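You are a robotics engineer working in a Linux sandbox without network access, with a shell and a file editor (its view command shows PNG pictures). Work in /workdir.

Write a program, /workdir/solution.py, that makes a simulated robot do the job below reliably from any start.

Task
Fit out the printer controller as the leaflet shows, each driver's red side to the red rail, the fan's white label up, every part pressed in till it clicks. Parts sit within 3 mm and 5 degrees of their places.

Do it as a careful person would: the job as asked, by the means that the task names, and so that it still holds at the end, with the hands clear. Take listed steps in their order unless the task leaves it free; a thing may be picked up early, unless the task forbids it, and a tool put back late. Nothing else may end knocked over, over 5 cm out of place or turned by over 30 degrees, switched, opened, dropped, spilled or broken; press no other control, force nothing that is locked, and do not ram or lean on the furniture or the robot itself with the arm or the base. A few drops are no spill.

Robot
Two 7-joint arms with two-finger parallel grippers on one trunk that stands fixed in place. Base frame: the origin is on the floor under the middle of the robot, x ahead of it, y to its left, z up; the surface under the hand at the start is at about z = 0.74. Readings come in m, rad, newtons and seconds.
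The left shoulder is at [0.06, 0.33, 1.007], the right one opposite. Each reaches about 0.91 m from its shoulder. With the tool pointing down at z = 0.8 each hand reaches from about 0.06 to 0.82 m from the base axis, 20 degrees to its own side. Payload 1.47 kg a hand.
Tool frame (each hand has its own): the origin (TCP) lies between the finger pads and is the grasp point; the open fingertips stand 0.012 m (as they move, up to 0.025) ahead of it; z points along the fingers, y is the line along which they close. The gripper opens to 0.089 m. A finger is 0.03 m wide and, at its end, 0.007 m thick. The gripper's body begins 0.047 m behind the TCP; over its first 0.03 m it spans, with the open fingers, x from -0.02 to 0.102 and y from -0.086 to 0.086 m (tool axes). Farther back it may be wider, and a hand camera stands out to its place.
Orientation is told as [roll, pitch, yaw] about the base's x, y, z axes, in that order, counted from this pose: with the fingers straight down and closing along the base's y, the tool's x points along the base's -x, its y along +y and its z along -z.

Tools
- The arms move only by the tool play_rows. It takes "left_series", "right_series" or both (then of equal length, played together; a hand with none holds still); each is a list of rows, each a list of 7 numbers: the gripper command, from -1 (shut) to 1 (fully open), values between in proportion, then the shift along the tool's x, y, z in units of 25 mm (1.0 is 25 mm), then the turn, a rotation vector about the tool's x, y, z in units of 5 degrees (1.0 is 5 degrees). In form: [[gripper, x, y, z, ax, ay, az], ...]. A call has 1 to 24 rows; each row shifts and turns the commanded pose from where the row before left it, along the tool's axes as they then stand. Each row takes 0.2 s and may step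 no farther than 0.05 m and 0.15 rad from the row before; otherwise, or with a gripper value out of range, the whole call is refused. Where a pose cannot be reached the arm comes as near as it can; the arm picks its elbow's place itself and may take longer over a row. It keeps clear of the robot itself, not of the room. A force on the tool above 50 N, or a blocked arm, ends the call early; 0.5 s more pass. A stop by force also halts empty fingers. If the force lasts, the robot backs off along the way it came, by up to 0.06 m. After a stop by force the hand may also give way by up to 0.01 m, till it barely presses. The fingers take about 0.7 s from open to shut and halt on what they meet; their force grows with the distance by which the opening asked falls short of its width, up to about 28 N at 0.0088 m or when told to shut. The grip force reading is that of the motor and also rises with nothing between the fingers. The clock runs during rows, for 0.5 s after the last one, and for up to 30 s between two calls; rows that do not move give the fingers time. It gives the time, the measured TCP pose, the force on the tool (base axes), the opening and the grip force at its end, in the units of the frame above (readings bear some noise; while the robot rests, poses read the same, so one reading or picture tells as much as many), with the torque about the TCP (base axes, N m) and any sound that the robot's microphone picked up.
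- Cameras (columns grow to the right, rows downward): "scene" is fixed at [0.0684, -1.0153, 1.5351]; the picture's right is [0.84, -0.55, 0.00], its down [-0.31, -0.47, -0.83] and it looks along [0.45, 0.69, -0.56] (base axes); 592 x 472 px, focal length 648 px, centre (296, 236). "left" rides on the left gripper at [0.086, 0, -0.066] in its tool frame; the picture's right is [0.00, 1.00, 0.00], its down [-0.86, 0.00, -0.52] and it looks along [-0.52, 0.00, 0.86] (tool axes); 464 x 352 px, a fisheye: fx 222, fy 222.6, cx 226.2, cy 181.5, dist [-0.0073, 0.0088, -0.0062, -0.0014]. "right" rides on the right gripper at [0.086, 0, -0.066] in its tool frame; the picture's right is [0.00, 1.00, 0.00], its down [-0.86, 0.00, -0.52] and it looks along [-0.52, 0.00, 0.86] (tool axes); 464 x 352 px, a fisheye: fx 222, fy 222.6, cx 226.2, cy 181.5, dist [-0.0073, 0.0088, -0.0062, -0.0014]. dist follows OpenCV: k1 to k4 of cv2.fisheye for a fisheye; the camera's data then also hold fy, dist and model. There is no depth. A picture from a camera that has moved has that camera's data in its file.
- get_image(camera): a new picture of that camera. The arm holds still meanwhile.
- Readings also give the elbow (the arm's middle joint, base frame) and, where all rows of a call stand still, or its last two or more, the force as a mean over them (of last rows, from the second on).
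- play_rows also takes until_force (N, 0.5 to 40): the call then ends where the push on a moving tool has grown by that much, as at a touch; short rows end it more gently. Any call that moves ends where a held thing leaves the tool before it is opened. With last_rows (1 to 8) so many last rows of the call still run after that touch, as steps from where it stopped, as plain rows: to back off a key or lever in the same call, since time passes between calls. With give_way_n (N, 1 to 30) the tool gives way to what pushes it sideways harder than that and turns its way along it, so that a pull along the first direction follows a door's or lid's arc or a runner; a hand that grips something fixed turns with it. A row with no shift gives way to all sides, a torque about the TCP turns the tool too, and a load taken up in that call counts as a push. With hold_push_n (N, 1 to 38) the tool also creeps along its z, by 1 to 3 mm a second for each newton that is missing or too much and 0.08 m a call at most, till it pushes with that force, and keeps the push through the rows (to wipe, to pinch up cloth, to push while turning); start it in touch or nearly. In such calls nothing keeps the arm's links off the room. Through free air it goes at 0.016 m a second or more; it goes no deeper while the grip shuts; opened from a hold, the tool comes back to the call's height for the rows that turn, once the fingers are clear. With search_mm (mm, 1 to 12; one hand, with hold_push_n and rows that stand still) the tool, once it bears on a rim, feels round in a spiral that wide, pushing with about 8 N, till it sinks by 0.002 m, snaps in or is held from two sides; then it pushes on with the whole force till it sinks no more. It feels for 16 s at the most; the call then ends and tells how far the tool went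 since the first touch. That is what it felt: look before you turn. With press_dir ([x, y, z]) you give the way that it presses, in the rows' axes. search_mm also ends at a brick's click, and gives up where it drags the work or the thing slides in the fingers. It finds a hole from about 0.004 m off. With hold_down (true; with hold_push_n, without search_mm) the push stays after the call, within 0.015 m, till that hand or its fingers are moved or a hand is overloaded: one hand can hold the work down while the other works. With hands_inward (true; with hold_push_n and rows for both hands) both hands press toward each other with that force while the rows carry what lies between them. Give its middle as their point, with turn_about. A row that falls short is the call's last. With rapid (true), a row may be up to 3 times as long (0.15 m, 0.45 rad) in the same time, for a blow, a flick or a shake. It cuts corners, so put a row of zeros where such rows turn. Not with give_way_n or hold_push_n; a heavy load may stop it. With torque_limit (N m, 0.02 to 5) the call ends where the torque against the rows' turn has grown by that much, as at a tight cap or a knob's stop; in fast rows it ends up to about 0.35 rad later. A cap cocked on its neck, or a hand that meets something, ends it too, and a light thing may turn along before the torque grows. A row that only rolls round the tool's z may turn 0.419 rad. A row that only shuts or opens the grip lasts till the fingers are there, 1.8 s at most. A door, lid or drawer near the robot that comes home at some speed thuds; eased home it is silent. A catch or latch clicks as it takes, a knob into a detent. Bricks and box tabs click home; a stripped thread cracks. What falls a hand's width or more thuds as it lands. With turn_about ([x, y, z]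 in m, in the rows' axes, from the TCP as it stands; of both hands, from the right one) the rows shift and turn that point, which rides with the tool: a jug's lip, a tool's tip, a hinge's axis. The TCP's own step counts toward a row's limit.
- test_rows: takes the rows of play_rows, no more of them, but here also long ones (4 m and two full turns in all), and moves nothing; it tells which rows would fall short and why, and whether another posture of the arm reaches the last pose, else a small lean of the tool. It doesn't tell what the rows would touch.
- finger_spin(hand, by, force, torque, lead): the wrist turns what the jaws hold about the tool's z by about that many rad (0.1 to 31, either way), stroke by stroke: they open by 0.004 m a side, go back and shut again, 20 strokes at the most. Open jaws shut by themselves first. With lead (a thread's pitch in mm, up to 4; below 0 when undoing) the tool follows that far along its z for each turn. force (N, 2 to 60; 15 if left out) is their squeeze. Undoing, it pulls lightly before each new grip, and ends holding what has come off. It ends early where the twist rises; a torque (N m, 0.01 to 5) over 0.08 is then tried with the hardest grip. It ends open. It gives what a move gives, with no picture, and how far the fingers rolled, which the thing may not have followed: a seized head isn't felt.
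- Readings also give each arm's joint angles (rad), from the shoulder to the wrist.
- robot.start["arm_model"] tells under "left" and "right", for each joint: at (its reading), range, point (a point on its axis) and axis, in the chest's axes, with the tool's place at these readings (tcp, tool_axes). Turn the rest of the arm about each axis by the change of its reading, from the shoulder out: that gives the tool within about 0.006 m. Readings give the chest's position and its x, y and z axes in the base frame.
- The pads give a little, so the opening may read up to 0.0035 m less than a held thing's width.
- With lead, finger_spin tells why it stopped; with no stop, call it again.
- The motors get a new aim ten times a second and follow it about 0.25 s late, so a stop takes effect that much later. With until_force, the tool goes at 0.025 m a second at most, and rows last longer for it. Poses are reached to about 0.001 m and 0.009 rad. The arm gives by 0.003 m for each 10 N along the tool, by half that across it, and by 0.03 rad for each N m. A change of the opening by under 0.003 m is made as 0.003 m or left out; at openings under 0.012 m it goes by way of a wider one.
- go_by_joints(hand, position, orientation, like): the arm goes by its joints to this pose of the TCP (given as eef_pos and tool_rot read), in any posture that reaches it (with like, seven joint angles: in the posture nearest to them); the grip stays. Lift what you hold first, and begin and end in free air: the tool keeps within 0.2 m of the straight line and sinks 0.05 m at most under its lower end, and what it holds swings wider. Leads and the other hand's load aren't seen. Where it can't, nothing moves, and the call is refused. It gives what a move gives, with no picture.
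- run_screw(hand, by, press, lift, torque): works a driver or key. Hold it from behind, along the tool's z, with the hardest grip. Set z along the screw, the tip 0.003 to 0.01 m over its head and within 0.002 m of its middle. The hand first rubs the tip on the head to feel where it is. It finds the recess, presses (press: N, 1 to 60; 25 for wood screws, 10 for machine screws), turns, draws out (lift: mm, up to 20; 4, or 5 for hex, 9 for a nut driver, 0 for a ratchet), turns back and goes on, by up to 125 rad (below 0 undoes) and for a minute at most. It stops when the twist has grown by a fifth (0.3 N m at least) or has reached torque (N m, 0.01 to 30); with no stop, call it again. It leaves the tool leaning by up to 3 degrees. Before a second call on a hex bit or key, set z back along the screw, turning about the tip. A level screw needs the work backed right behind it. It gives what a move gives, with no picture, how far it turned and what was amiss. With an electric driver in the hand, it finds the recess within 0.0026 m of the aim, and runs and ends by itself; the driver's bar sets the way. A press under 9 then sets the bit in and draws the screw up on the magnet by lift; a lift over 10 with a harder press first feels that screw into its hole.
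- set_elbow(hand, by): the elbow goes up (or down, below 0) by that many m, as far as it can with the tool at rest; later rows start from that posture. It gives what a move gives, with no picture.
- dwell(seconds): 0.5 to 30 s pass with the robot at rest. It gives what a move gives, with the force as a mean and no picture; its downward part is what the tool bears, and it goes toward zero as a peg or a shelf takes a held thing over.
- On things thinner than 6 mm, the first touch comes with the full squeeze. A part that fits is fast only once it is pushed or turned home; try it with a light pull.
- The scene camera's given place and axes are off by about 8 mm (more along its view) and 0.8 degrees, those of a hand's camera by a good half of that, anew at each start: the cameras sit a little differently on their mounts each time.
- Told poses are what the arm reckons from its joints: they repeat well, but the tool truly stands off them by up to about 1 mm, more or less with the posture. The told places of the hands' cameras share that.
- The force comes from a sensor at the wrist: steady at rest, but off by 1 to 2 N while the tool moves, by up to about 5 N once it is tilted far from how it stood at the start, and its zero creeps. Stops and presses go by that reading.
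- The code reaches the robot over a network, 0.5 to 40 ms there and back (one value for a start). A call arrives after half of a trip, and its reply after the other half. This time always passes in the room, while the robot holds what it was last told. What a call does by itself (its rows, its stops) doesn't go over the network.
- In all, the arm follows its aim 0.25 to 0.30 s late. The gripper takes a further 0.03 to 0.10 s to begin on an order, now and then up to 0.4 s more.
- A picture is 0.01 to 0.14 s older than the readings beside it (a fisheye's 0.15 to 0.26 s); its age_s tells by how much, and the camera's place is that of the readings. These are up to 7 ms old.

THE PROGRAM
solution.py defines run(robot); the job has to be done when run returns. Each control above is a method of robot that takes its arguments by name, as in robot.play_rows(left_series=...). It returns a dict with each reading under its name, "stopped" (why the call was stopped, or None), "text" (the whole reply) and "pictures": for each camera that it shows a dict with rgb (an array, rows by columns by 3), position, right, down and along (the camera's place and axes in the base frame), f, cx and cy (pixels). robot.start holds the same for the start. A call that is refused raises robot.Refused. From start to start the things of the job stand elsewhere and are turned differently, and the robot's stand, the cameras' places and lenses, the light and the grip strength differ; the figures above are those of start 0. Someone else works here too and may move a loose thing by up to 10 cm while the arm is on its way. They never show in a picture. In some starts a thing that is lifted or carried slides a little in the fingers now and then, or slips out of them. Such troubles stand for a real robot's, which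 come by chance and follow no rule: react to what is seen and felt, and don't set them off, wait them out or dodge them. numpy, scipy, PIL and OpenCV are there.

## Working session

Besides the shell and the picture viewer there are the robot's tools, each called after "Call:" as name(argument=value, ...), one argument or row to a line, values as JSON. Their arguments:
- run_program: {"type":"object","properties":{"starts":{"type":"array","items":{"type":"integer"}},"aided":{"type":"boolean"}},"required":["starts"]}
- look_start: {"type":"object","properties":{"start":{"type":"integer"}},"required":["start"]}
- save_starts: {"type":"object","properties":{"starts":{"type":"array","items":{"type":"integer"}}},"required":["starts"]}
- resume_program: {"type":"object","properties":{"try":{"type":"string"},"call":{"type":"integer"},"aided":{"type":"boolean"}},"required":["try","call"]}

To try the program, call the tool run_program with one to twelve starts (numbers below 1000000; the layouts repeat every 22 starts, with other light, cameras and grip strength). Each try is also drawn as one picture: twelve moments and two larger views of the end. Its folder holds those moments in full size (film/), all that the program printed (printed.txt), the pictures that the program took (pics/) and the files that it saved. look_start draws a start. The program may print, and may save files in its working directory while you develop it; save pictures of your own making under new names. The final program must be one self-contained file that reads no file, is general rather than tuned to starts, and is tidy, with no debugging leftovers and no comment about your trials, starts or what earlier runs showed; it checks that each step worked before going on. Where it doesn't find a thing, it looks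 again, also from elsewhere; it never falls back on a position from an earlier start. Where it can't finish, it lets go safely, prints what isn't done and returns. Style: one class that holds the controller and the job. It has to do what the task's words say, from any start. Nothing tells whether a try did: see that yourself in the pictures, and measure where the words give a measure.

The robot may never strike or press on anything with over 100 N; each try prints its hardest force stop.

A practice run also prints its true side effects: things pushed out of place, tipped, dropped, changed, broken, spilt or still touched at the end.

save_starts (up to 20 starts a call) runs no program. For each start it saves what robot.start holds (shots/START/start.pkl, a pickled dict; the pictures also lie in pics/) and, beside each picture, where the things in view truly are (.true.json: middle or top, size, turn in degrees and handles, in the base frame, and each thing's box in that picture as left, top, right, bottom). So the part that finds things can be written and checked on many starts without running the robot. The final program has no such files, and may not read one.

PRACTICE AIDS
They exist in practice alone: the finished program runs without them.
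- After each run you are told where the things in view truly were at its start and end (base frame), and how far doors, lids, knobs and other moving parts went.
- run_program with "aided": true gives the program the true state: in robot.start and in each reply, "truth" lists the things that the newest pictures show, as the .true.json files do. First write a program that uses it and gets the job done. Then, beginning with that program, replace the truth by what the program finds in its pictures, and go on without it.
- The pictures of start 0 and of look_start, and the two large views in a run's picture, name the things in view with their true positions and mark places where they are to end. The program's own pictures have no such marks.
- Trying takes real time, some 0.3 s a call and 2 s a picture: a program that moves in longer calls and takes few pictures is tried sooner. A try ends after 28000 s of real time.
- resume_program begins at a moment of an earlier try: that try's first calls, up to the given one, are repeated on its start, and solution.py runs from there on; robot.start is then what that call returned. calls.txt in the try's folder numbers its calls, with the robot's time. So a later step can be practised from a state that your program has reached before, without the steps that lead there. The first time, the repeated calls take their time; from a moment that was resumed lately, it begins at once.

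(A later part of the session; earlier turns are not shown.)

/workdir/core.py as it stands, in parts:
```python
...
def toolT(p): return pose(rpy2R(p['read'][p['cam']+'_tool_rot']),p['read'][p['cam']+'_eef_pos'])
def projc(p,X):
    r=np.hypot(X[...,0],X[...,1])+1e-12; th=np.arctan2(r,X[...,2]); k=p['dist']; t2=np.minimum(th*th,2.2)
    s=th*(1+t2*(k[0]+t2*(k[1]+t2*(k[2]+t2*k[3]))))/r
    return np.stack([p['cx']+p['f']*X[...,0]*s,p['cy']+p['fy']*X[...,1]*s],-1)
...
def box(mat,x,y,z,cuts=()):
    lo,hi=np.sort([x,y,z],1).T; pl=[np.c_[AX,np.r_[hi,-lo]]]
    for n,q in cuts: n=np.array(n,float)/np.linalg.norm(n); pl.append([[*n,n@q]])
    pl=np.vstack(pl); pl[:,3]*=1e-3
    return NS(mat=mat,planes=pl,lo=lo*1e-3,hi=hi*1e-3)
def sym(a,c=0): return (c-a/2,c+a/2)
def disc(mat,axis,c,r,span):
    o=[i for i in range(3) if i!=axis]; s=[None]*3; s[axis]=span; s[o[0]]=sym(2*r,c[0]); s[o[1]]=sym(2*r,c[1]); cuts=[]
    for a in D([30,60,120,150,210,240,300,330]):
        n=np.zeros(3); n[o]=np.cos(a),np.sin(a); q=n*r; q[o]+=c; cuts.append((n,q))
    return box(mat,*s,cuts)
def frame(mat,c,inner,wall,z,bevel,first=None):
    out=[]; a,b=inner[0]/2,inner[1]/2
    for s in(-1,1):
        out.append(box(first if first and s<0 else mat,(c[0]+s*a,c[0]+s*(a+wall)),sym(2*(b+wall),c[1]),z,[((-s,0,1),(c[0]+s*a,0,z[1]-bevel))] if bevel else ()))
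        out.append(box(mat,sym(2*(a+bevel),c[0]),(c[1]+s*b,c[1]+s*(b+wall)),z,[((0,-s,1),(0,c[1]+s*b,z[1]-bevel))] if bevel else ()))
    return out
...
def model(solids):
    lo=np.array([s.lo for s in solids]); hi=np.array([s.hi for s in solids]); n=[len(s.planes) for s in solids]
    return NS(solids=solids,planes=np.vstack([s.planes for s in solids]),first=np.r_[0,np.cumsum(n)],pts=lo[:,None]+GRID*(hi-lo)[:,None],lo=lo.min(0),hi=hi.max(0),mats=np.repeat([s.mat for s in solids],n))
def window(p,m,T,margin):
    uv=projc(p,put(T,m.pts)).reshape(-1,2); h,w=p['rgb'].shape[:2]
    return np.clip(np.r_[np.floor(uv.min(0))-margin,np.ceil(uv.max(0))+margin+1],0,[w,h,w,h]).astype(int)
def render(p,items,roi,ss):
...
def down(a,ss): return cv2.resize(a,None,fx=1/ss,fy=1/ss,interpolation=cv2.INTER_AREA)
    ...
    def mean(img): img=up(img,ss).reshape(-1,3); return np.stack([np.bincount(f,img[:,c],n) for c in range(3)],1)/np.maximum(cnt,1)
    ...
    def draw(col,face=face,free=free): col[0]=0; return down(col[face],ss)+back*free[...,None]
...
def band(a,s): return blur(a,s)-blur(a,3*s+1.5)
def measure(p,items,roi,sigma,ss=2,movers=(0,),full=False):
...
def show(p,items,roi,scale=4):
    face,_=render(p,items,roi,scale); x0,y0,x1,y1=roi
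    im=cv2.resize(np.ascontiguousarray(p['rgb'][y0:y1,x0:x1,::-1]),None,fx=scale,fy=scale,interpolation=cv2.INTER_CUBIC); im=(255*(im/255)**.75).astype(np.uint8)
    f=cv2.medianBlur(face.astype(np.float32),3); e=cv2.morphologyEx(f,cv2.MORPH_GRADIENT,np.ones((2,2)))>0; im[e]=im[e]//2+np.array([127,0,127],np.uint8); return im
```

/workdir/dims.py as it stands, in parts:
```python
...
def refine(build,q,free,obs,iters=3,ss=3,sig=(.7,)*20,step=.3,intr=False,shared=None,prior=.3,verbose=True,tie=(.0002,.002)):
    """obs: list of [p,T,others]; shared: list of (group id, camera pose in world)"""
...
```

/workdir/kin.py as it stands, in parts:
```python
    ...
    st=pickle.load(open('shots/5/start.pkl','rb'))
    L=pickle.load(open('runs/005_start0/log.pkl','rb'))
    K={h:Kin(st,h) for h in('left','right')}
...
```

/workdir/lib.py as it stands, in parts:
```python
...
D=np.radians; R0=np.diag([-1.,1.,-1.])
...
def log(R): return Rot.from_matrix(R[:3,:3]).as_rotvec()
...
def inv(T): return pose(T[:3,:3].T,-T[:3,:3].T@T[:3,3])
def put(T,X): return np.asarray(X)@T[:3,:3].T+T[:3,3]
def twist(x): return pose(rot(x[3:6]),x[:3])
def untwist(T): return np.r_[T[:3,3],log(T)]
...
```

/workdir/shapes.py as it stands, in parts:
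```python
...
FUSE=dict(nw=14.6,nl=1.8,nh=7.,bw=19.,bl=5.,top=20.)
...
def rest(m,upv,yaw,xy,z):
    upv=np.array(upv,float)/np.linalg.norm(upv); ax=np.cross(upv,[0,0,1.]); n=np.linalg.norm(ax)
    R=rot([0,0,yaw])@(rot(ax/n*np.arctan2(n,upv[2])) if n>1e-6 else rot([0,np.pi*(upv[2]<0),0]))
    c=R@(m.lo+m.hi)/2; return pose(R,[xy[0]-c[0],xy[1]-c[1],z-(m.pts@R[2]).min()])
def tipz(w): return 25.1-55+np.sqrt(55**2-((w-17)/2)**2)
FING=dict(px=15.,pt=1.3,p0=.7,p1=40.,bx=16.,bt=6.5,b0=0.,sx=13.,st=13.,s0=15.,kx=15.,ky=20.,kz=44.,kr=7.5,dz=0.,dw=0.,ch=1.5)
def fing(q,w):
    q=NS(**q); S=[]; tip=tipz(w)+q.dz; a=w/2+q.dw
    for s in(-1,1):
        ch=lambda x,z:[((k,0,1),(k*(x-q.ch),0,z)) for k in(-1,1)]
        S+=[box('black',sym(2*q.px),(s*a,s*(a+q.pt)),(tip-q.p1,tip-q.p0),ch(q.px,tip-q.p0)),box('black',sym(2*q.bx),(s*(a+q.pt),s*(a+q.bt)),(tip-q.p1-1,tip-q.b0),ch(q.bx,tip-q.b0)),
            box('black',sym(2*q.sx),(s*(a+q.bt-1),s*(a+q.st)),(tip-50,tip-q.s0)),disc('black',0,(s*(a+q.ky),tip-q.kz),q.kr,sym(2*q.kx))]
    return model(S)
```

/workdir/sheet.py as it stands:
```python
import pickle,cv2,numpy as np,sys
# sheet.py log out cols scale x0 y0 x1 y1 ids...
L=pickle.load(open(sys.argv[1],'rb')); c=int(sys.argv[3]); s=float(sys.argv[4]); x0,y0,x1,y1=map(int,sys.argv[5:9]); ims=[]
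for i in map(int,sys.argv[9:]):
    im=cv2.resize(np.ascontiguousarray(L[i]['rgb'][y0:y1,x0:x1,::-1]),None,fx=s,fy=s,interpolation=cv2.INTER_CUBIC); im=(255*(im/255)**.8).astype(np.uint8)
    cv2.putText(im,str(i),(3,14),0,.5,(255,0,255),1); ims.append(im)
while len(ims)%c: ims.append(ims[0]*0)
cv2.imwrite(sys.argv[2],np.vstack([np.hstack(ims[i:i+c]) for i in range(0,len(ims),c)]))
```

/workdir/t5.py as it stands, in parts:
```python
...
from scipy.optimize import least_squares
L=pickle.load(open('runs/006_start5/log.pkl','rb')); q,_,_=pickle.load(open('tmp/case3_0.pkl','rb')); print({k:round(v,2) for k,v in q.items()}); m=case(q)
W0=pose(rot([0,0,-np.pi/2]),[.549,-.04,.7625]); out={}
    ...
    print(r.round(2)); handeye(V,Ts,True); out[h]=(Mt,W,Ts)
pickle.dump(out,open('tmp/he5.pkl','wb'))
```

View /workdir/tmp/a.png

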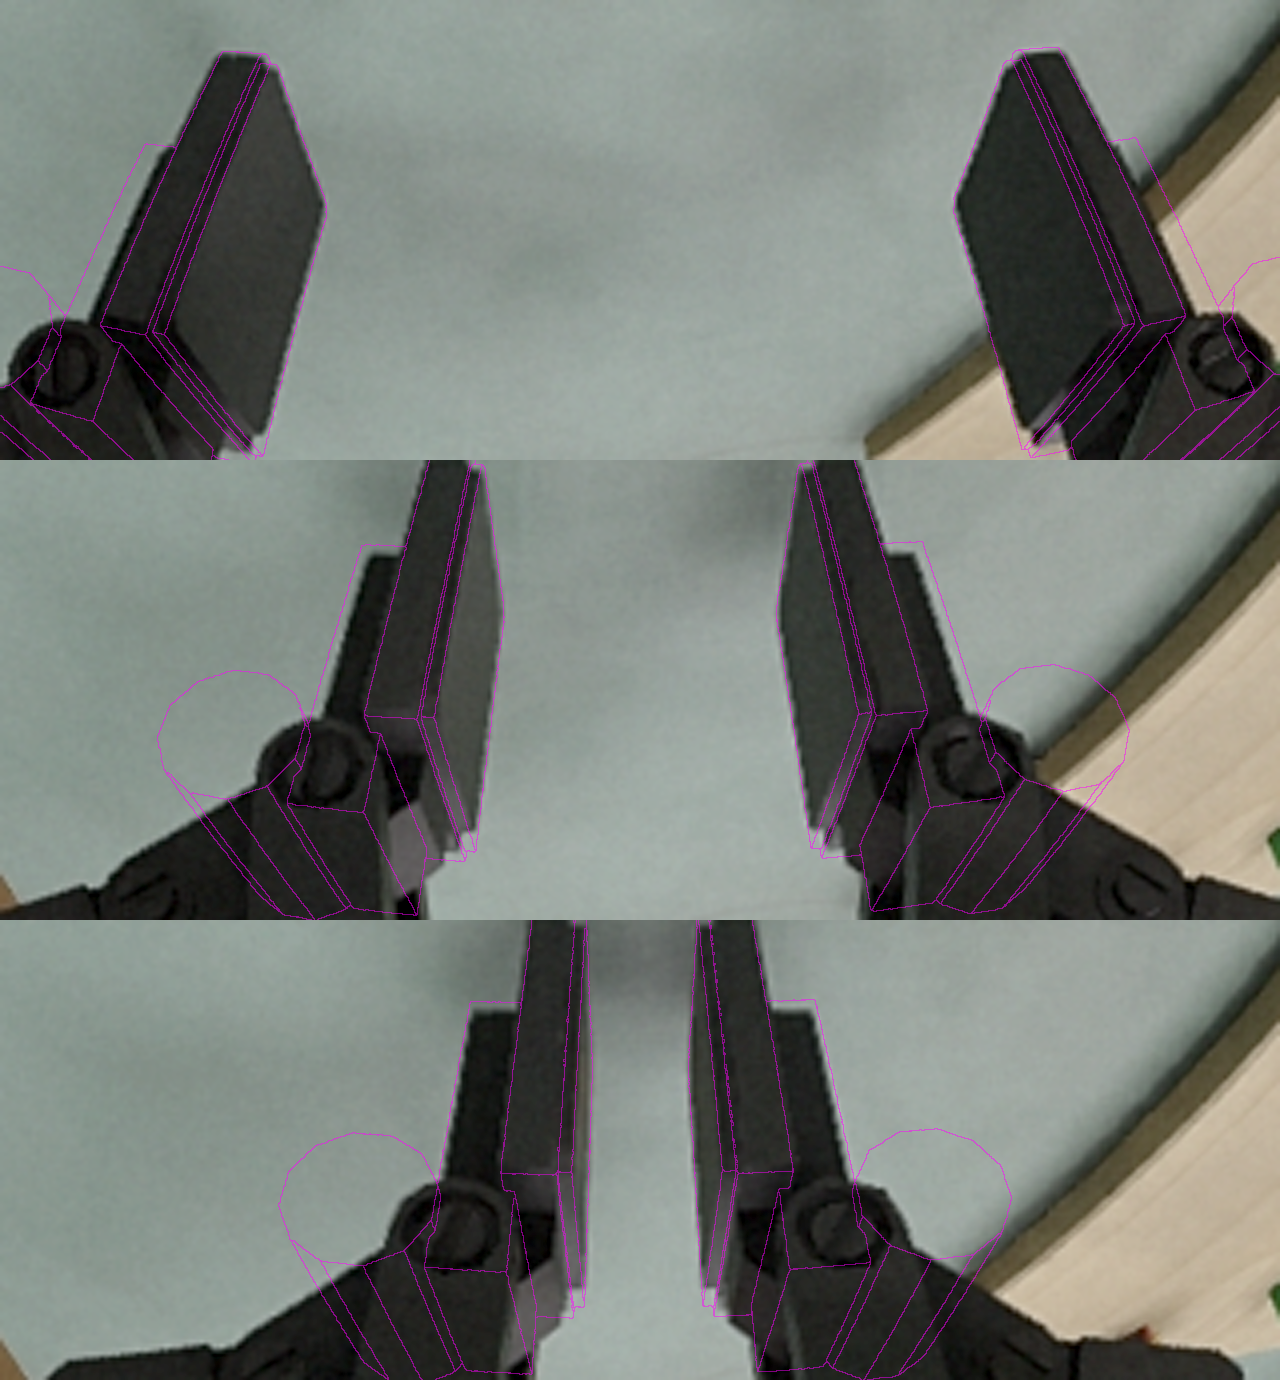

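```bash
cd /workdir; export OMP_NUM_THREADS=1 OPENBLAS_NUM_THREADS=1; cat > t6.py <<'EOF'
from shapes import *
import dims
from dims import U
L=pickle.load(open('runs/006_start5/log.pkl','rb')); H5=pickle.load(open('tmp/he5.pkl','rb')); L0=pickle.load(open('runs/005_start0/log.pkl','rb')); M0=pickle.load(open('tmp/case3_0.pkl','rb'))[2]
q=dict(FING,ky=11.5,kz=47.,kr=5.,sx=9.,s0=15.,st=12.5,p1=37.,kx=15.)
free=['px','pt','p0','p1','bx','bt','sx','st','s0','dw','ch','ky','kz','kr']
Ms=[inv(H5['right'][0]),inv(M0),inv(H5['left'][0])]
obs=[(0,L[i]) for i in(0,1,2,3,4,5,23,26)]+[(1,L0[i]) for i in(18,19,20,27)]+[(2,L[i]) for i in(44,45,47,49)]
def wid(p): return p['read'][p['cam']+'_width']*1e3
for it in range(14):
    n=len(free); H=np.diag([.3]*n+[.02,.02,.02,30,30,30]*3).astype(float); g=np.zeros(n+18)
    for k,p in obs:
        w=wid(p); m=fing(q,w); T=Ms[k]; roi=window(p,m,T,8); roi[3]=min(roi[3],int(projc(p,put(T,[.015,.0,(tipz(w)-q['kz'])*1e-3]))[1])-(2 if w>70 else 0)); s=1.2 if it<4 else .7
        M=measure(p,[(m,T)],roi,s,3,full=True); v,u,Jp,gx,gy=M.last
        def img(mm):
            f,_=render(p,[(mm,T)],roi,3); f=np.where((M.cnt[f]>0)|(f==0),f,M.face); return M.draw(M.col,f,down((f==0).astype(np.float32),3))
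        J=[band((img(fing({**q,a:q[a]+.3},w))-img(fing({**q,a:q[a]-.3},w)))/.6,np.hypot(s,.5))[v,u].ravel() for a in free]
        J=np.column_stack(J+[Jp.reshape(-1,6)*U]).astype(float); wt=np.repeat(M.wt[v,u],3); ids=np.r_[:n,n+6*k:n+6*k+6]
        H[np.ix_(ids,ids)]+=(J*wt[:,None]).T@J; g[ids]+=J.T@(wt*M.r[v,u].ravel())
    x=np.linalg.solve(H,g)*1.3
    for a,d in zip(free,x): q[a]+=float(np.clip(d,-.8,.8))
    Ms=[T@twist(x[n+6*k:n+6*k+6]*U) for k,T in enumerate(Ms)]
print({k:round(v,2) for k,v in q.items()})
for T,R in zip(Ms,(H5['right'][0],M0,H5['left'][0])): print((untwist(R@T)*[1e3,1e3,1e3,57,57,57]).round(2))
ims=[show(L[i],[(fing(q,wid(L[i])),Ms[0])],np.array([70,205,390,320]),4) for i in (0,2,5)]
cv2.imwrite('tmp/a.png',np.vstack(ims))
EOF
time python3 t6.py
```

```text
{'px': 14.73, 'pt': 2.07, 'p0': 1.42, 'p1': 39.1, 'bx': 15.6, 'bt': 7.15, 'b0': 0.0, 'sx': 7.59, 'st': 13.96, 's0': 11.7, 'kx': 15.0, 'ky': 9.86, 'kz': 46.79, 'kr': 5.09, 'dz': 0.0, 'dw': 0.11, 'ch': 2.22}
[-0.07  0.09  0.48  0.   -0.71  0.18]
[-0.22  0.26  1.14  0.07 -0.76  0.05]
[-0.28  0.21 -1.2   0.08 -0.76  0.  ]
real	0m54.736s
user	0m54.044s
sys	0m0.727s
```

View /workdir/tmp/a.png

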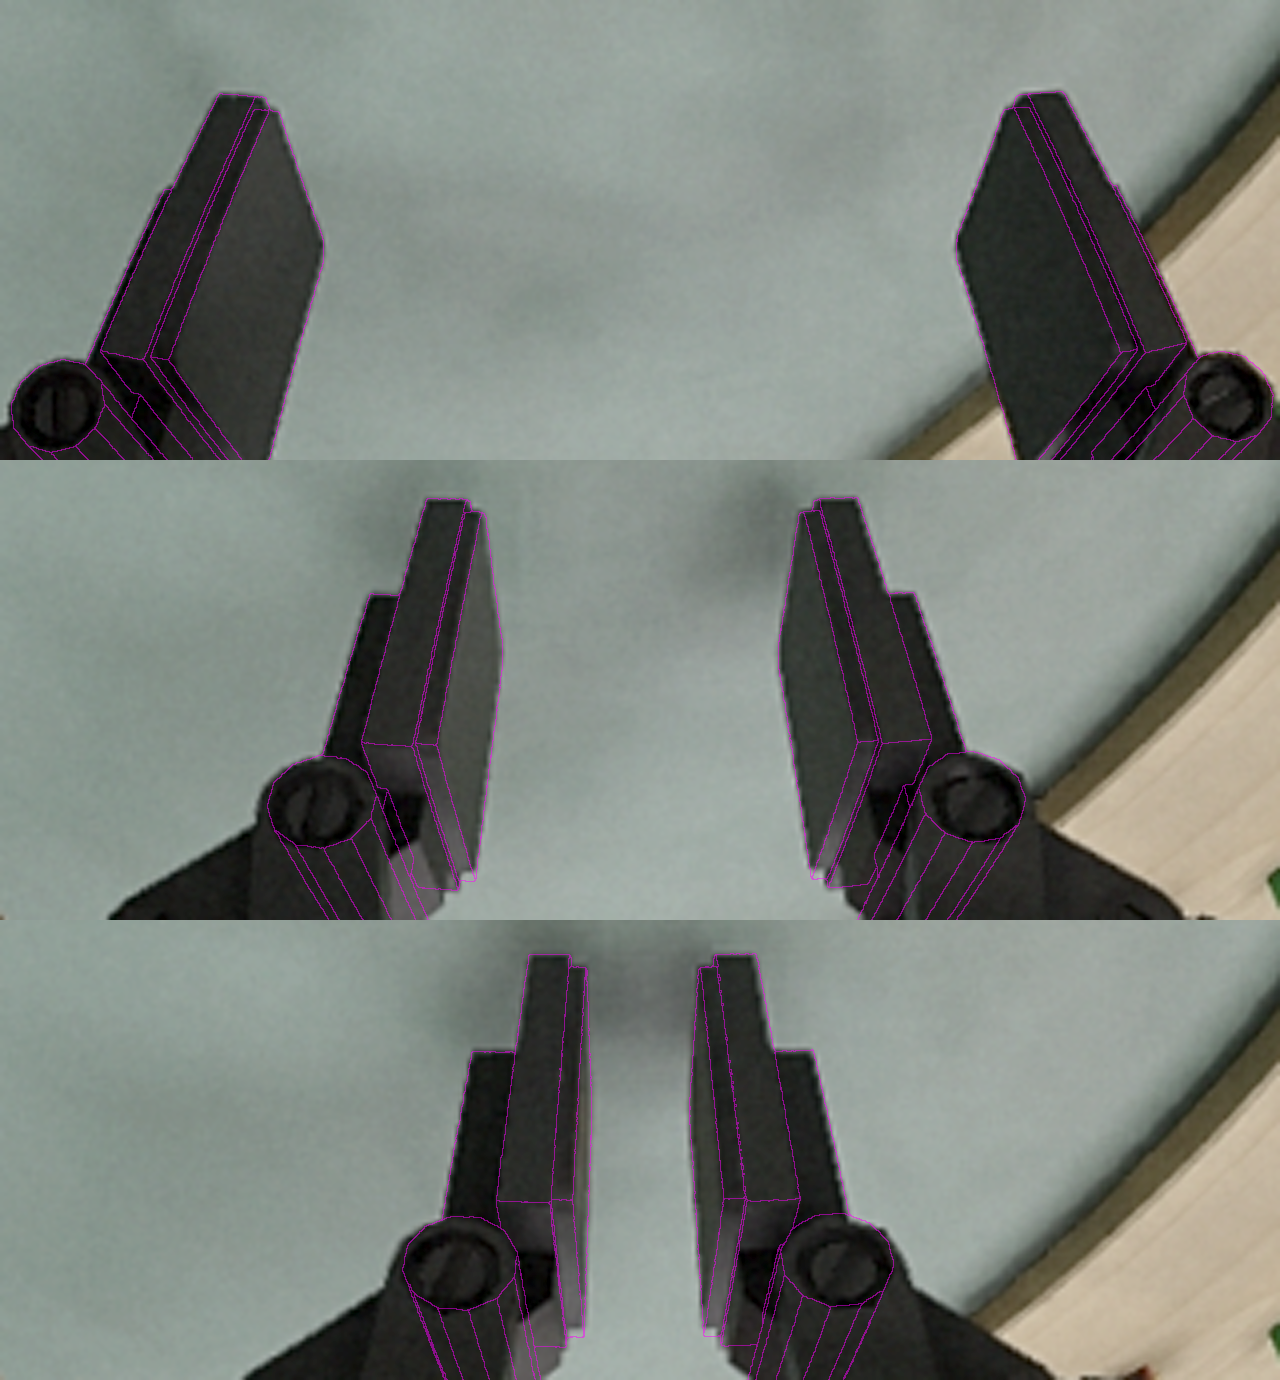

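```bash
cd /workdir; export OMP_NUM_THREADS=1 OPENBLAS_NUM_THREADS=1; sed -i "s/^q=dict(FING.*/q={'px': 14.73, 'pt': 2.07, 'p0': 1.42, 'p1': 39.1, 'bx': 15.6, 'bt': 7.15, 'b0': 0.0, 'sx': 7.59, 'st': 13.96, 's0': 11.7, 'kx': 15.0, 'ky': 9.86, 'kz': 46.79, 'kr': 5.09, 'dz': 0.0, 'dw': 0.11, 'ch': 2.22}/; s/\[.02,.02,.02,30,30,30\]/[.02,.02,.02,30,3e6,30]/; s/'kz','kr'\]/'kz','kr','kx']/" t6.py; echo "pickle.dump((q,[inv(T) for T in Ms]),open('tmp/fing.pkl','wb'))" >> t6.py; python3 t6.py
python3 sheet.py runs/006_start5/log.pkl tmp/b.png 3 1.6 70 40 390 320 51 52 53 54 55 33
```

```text
{'px': 14.72, 'pt': 2.14, 'p0': 1.58, 'p1': 39.16, 'bx': 15.47, 'bt': 7.12, 'b0': 0.0, 'sx': 7.61, 'st': 13.95, 's0': 12.01, 'kx': 13.94, 'ky': 10.86, 'kz': 46.28, 'kr': 5.15, 'dz': 0.0, 'dw': 0.06, 'ch': 2.39}
[ 0.14  0.08  0.55 -0.01 -0.    0.18]
[ 0.05  0.28  1.23  0.09 -0.    0.09]
[-0.02  0.22 -1.08  0.1  -0.    0.03]
```

View /workdir/tmp/b.png

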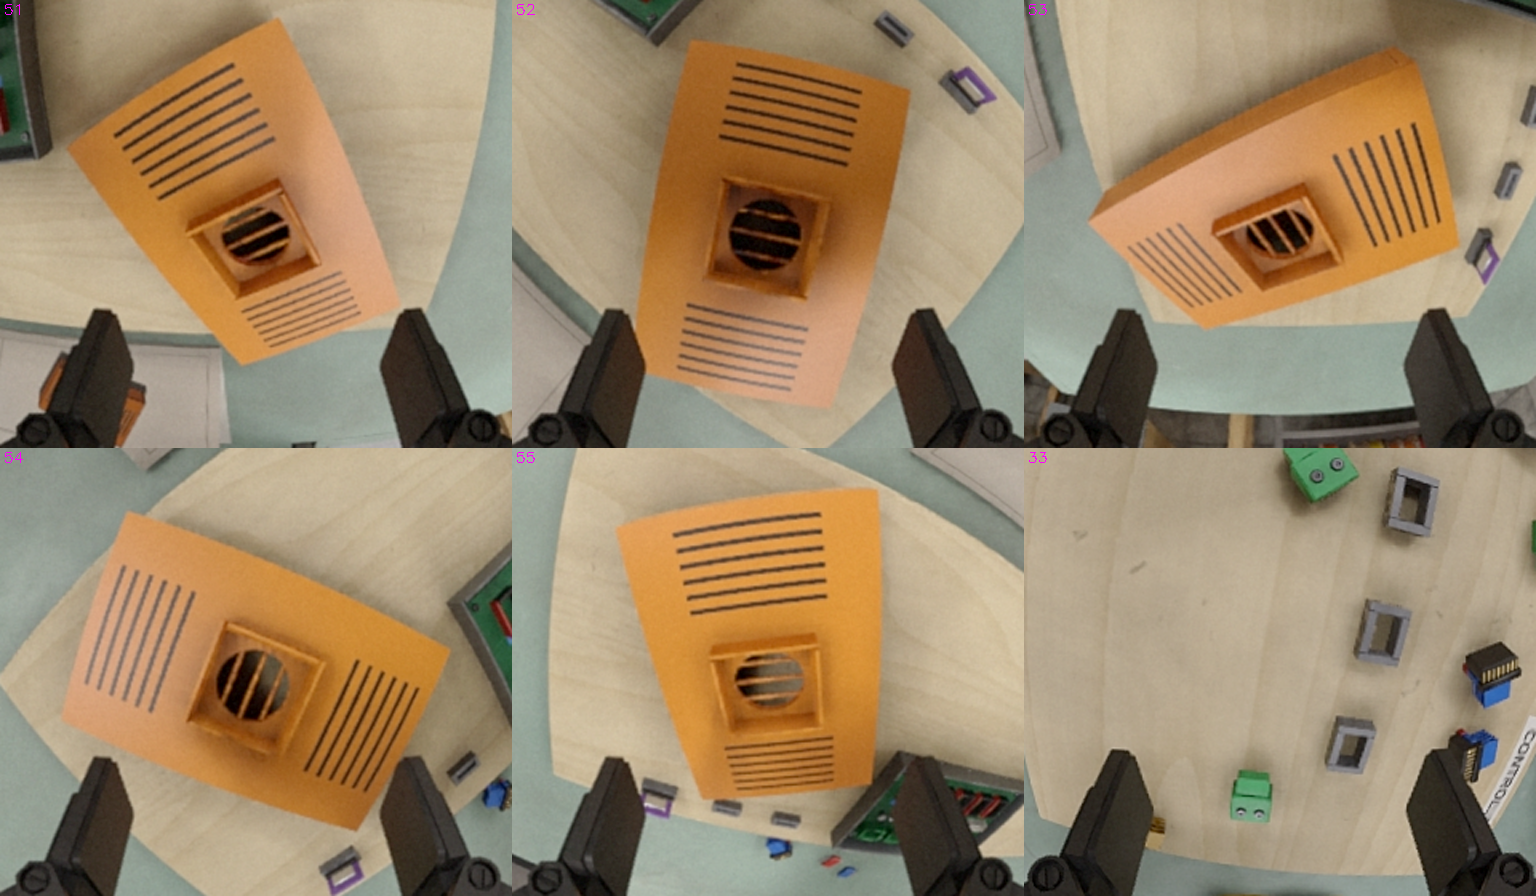

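```bash
cd /workdir; export OMP_NUM_THREADS=1 OPENBLAS_NUM_THREADS=1; cat >> shapes.py <<'EOF'
LID=dict(ox=168.,oy=108.,top=32.,fi=40.4,fw=2.,fh=44.,fb=.8,v0=36.,vp=7.,vw=2.,vl=60.,hr=16.)
def lid(q):
    q=NS(**q); S=[box('orange',sym(q.ox),sym(q.oy),(0,q.top))]+frame('orange',(0,0),(q.fi,q.fi),q.fw,(q.top-1,q.fh),q.fb)
    S+=[box('dark',sym(q.vw,s*(q.v0+i*q.vp)),sym(q.vl),(q.top-1,q.top+.1)) for s in(-1,1) for i in range(6)]
    return model(S+[disc('dark',2,(0,0),q.hr,(q.top-1,q.top+.1))])
FAN=dict(w=40.,h=20.,r=18.,lr=7.5)
def fan(q):
    q=NS(**q); return model([box('black',sym(q.w),sym(q.w),(0,q.h)),disc('black',2,(0,0),q.r,(1,q.h+.05)),disc('white',2,(0,0),q.lr,(1,q.h+.2))])
WIFI=dict(hw=20.,hl=2.,h1=9.,bw=25.,bl=1.6,b0=9.,top=28.,sw=16.,sl=5.,s0=12.,s1=22.,ow=20.6,ol=2.4,wall=3.,oh=6.,ob=1.2,o0=-1.5,kw=24.,kl=4.,k0=7.)
def wifi(q,holder=True):
    q=NS(**q); S=[box('black',sym(q.hw),sym(q.hl),(0,q.h1)),box('purple',sym(q.bw),sym(q.bl),(q.b0,q.top)),box('silver',sym(q.sw),sym(q.sl),(q.s0,q.s1)),box('black',sym(q.kw),sym(q.kl),(q.k0,q.h1))]
    return model(S+(frame('grey',(0,0),(q.ow,q.ol),q.wall,(q.o0,q.oh),q.ob) if holder else []))
HOLD=dict(w=14.3,l=8.3,wall=3.,h=8.,b=1.2)
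def holder(q):
    q=NS(**q); return model(frame('grey',(0,0),(q.w,q.l),q.wall,(0,q.h),q.b))
EOF
cat > t7.py <<'EOF'
from shapes import *
from dims import refine
import sys
L=pickle.load(open('runs/006_start5/log.pkl','rb')); qf,Ms=pickle.load(open('tmp/fing.pkl','rb')); MT={'right':Ms[0],'left':Ms[2]}
def fitw(views,m,W,sig=(4,3,3,2,2,1.5,1.5,1,1,.7,.7)):
    for s in sig:
        H=np.diag([3e4]*3+[3]*3).astype(float); g=np.zeros(6)
        for p,C in views:
            T=inv(C)@W; (h,b),=measure(p,[(m,T),(fing(qf,88.9),inv(MT[p['cam']]))],window(p,m,T,10),s); H+=h; g+=b
        W=W@twist(np.linalg.solve(H,g)*1.2)
    return W
G={'lid':(lid,LID,[(range(51,56),(0,0,1),28,(.643,.157),.752)],['ox','oy']),'fan':(fan,FAN,[((29,30,31),(0,0,1),-19,(.684,-.103),.752)],[]),
 'wifi':(wifi,WIFI,[(range(44,51),(0,0,1),-90,(.504,.195),.752)],['top','hw','hl']),'fuse':(fuse,FUSE,[((23,24,25),None,-20,(.428,.007),.74),((26,27,28),None,176,(.406,-.03),.74)],[])}
for name in sys.argv[1:]:
    b,q,gs,fixed=G[name]; m=b(q); O=[];SH=[]
    for gi,(ids,upv,yaw,xy,z) in enumerate(gs):
        V=[(L[i],toolT(L[i])@MT[L[i]['cam']]) for i in ids]; c=[]
        for u in([upv] if upv else [(0,1,0),(0,-1,0)]):
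            W0=rest(m,u,D(yaw),xy,z); W=fitw(V,m,W0); c.append((np.abs(measure(V[0][0],[(m,inv(V[0][1])@W)],window(V[0][0],m,inv(V[0][1])@W0,8),1,full=True).r).mean(),W0,W))
        _,W0,W=min(c,key=lambda a:a[0]); print(name,(untwist(inv(W0)@W)*[1e3,1e3,1e3,57,57,57]).round(1))
        for p,C in V: O.append([p,inv(C)@W,[(fing(qf,88.9),inv(MT[p['cam']]))]]); SH.append((gi,C))
    q=refine(b,q,[k for k in q if k not in fixed],O,iters=16,ss=2 if name=='lid' else 3,sig=(2.5,2,2,1.5,1.5,1,1)+(.7,)*20,shared=SH,verbose=False); m=b(q)
    print('world',[(C@o[1])[:3,3].round(4) for (_,C),o in zip(SH,O)][::3]); ims=[]; r=130 if name=='lid' else 45 if name=='fan' else 32
    for p,T,_ in O:
        c=projc(p,put(T,(m.lo+m.hi)/2)).astype(int); ims.append(show(p,[(m,T)],np.r_[c-r,c+r],2 if name=='lid' else 5))
    ims=ims[:6]
    while len(ims)%3: ims.append(ims[0]*0)
    cv2.imwrite('tmp/%s.png'%name,np.vstack([np.hstack(ims[i:i+3]) for i in range(0,len(ims),3)]))
EOF
(python3 t7.py lid > tmp/o1 2>&1 &  python3 t7.py fan wifi fuse > tmp/o2 2>&1; wait); cat tmp/o1 tmp/o2
python3 -c "
import cv2,numpy as np
ims=[cv2.imread('tmp/%s.png'%n) for n in('fan','wifi','fuse')]; W=max(i.shape[1] for i in ims)
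cv2.imwrite('tmp/a.png',np.vstack([np.pad(i,((0,0),(0,W-i.shape[1]),(0,0))) for i in ims]))"
```

```text
lid [ 1.  -0.   0.3 -0.1 -1.3 -0.3]
{'ox': 168.0, 'oy': 108.0, 'top': 29.08, 'fi': 34.04, 'fw': 6.86, 'fh': 40.13, 'fb': 4.26, 'v0': 36.42, 'vp': 6.99, 'vw': 1.21, 'vl': 62.1, 'hr': 16.68}
world [array([0.6434, 0.1569, 0.7563]), array([0.6435, 0.1576, 0.7561])]
fan [ 0.1 -0.1  1.   0.3  0.1 -0.2]
{'w': 39.98, 'h': 19.82, 'r': 17.88, 'lr': 7.7}
world [array([ 0.6843, -0.1032,  0.7532])]
wifi [-0.3 -0.2 -0.2 -0.  -0.9 -0.2]
{'hw': 20.0, 'hl': 2.0, 'h1': 10.36, 'bw': 24.34, 'bl': 1.87, 'b0': 12.68, 'top': 28.0, 'sw': 16.24, 'sl': 5.28, 's0': 13.56, 's1': 21.29, 'ow': 21.95, 'ol': 3.51, 'wall': 3.15, 'oh': 7.06, 'ob': 0.65, 'o0': -0.84, 'kw': 25.2, 'kl': 5.32, 'k0': 8.36}
world [array([0.504 , 0.1957, 0.7528]), array([0.5043, 0.1956, 0.7528]), array([0.5041, 0.1955, 0.7528])]
fuse [ 0.2  0.8 -1.   0.8  0.1 -0.9]
fuse [-1.5 -1.4  0.4 -9.8  3.8 -1.1]
{'nw': 14.35, 'nl': -1.61, 'nh': 6.16, 'bw': 18.88, 'bl': 4.19, 'top': 18.72}
world [array([0.4316, 0.0166, 0.7436]), array([ 0.4055, -0.0389,  0.743 ])]
```

View /workdir/tmp/a.png

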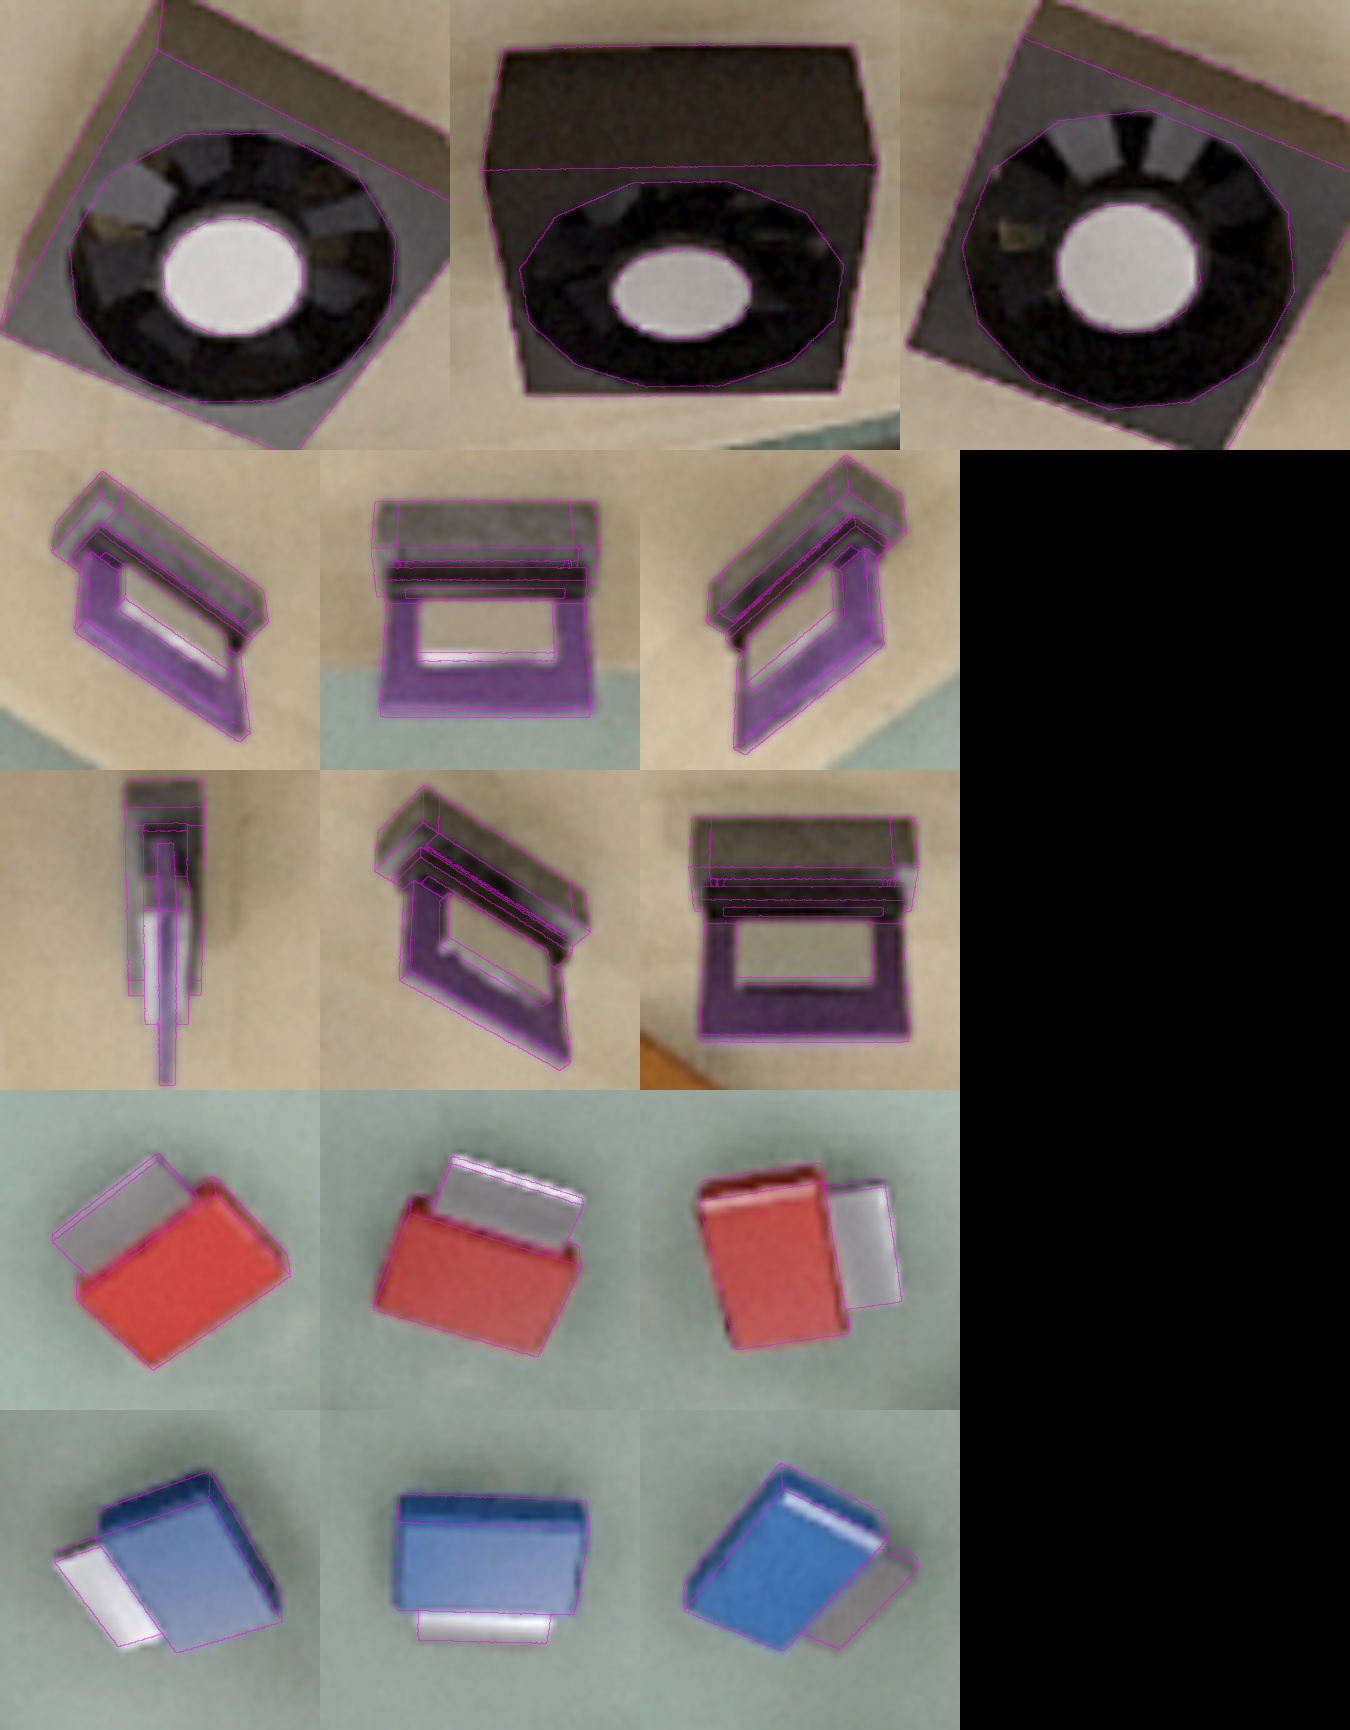

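View /workdir/tmp/lid.png

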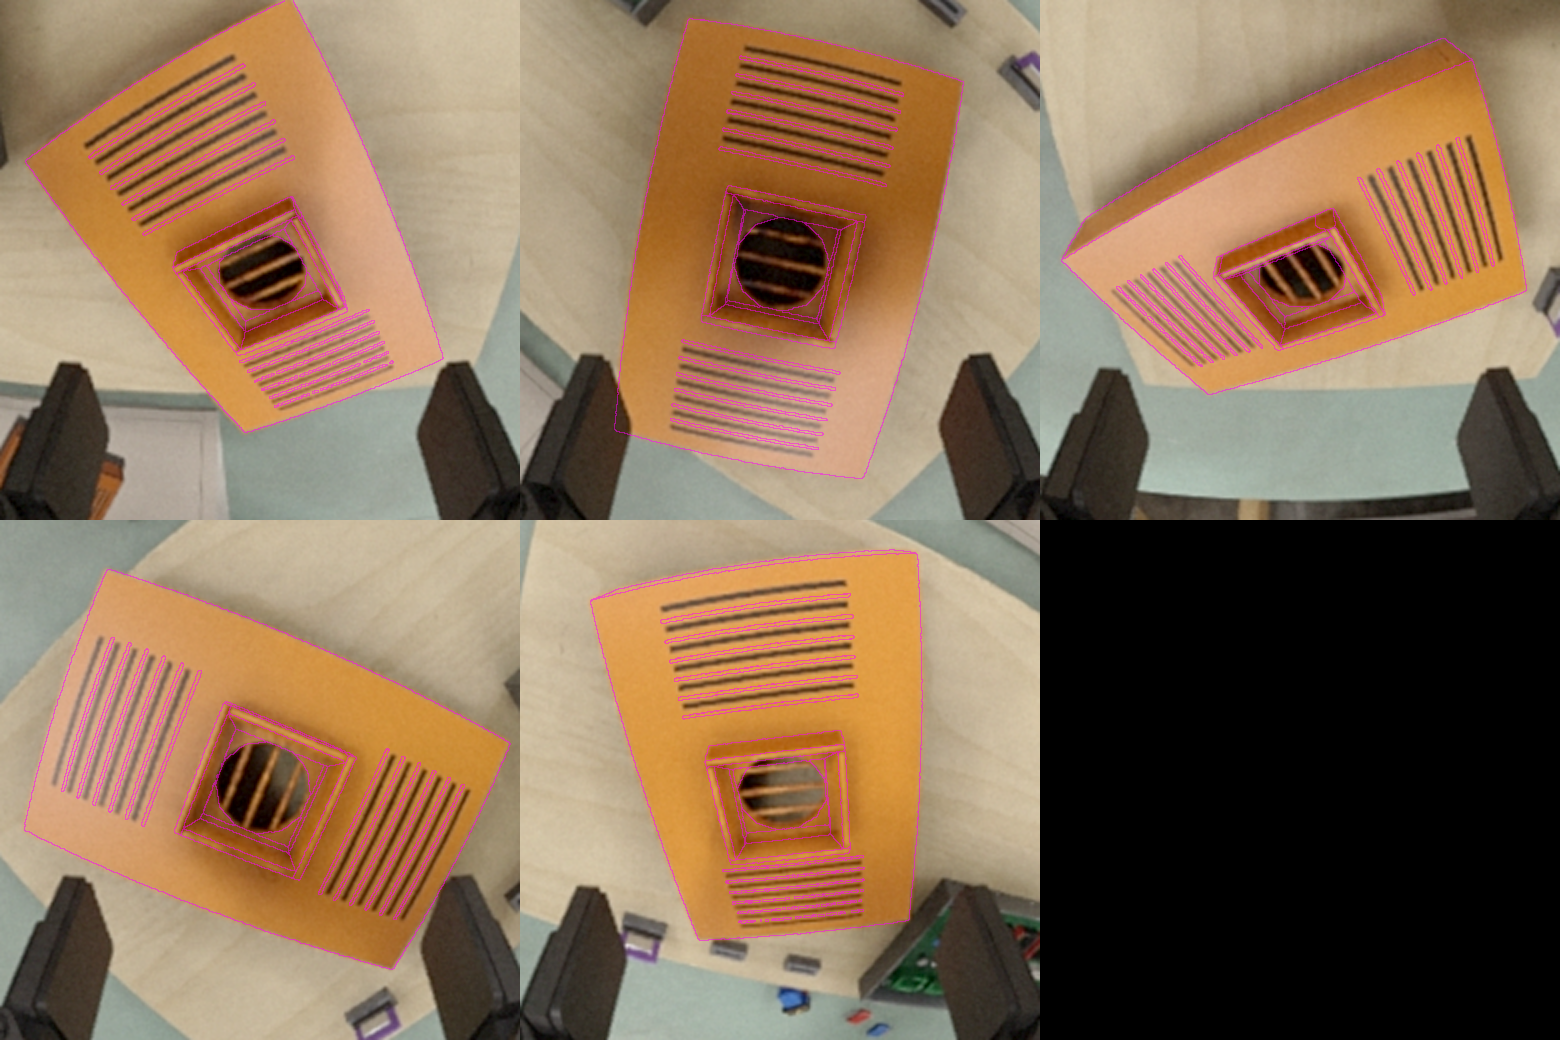

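```bash
cd /workdir; export OMP_NUM_THREADS=1 OPENBLAS_NUM_THREADS=1
sed -i "s/^LID=.*/LID=dict(ox=168.,oy=108.,top=29.,fi=40.8,fw=3.,fh=40.,fb=1.2,v0=40.,vp=7.,vw=2.,vl=60.,hr=16.7)/; s/^FUSE=.*/FUSE=dict(nw=14.6,nl=1.8,nh=7.,bw=19.,bl=4.8,top=19.5)/; s/^WIFI=.*/WIFI=dict(hw=20.,hl=2.,h1=11.,bw=24.4,bl=1.8,b0=10.,top=28.,sw=16.2,sl=5.,s0=12.,s1=22.,ow=21.9,ol=3.4,wall=3.1,oh=7.,ob=.8,o0=-1.,kw=25.,kl=5.,k0=8.3)/" shapes.py
sed -i "s/(.643,.157),.752)\],\['ox','oy'\]/(.643,.157),.756)],['ox','oy','fi']/; s/\['top','hw','hl'\]/['top','hw','hl','b0','ow','ol','ob']/; s/(.406,-.03),.74)\],\[\]/(.406,-.03),.74)],['nl','bl']/" t7.py
(python3 t7.py lid > tmp/o1 2>&1 &  python3 t7.py wifi fuse > tmp/o2 2>&1; wait); cat tmp/o1 tmp/o2
```

```text
lid [ 0.3 -0.   0.1 -0.2 -0.  -0.2]
{'ox': 168.0, 'oy': 108.0, 'top': 27.72, 'fi': 40.8, 'fw': 2.94, 'fh': 37.06, 'fb': -0.18, 'v0': 39.99, 'vp': 7.01, 'vw': 1.51, 'vl': 59.62, 'hr': 16.41}
world [array([0.6434, 0.1569, 0.7575]), array([0.6437, 0.1577, 0.7575])]
wifi [-0.7 -0.   0.  -0.2 -0.2  0.3]
{'hw': 20.0, 'hl': 2.0, 'h1': 11.91, 'bw': 24.37, 'bl': 1.8, 'b0': 10.0, 'top': 28.0, 'sw': 16.2, 'sl': 5.24, 's0': 13.47, 's1': 21.17, 'ow': 21.9, 'ol': 3.4, 'wall': 3.19, 'oh': 6.9, 'ob': 0.8, 'o0': -0.94, 'kw': 24.38, 'kl': 4.72, 'k0': 7.57}
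world [array([0.504 , 0.1957, 0.7528]), array([0.5044, 0.1956, 0.7529]), array([0.5041, 0.1955, 0.7529])]
fuse [ 0.2  0.7 -1.1 -1.3  0.1 -0.9]
fuse [-0.7 -0.5  0.2 -6.7  1.9  0.8]
{'nw': 14.38, 'nl': 1.8, 'nh': 6.15, 'bw': 18.72, 'bl': 4.8, 'top': 18.54}
world [array([0.4316, 0.0165, 0.7434]), array([ 0.4056, -0.0387,  0.7429])]
```

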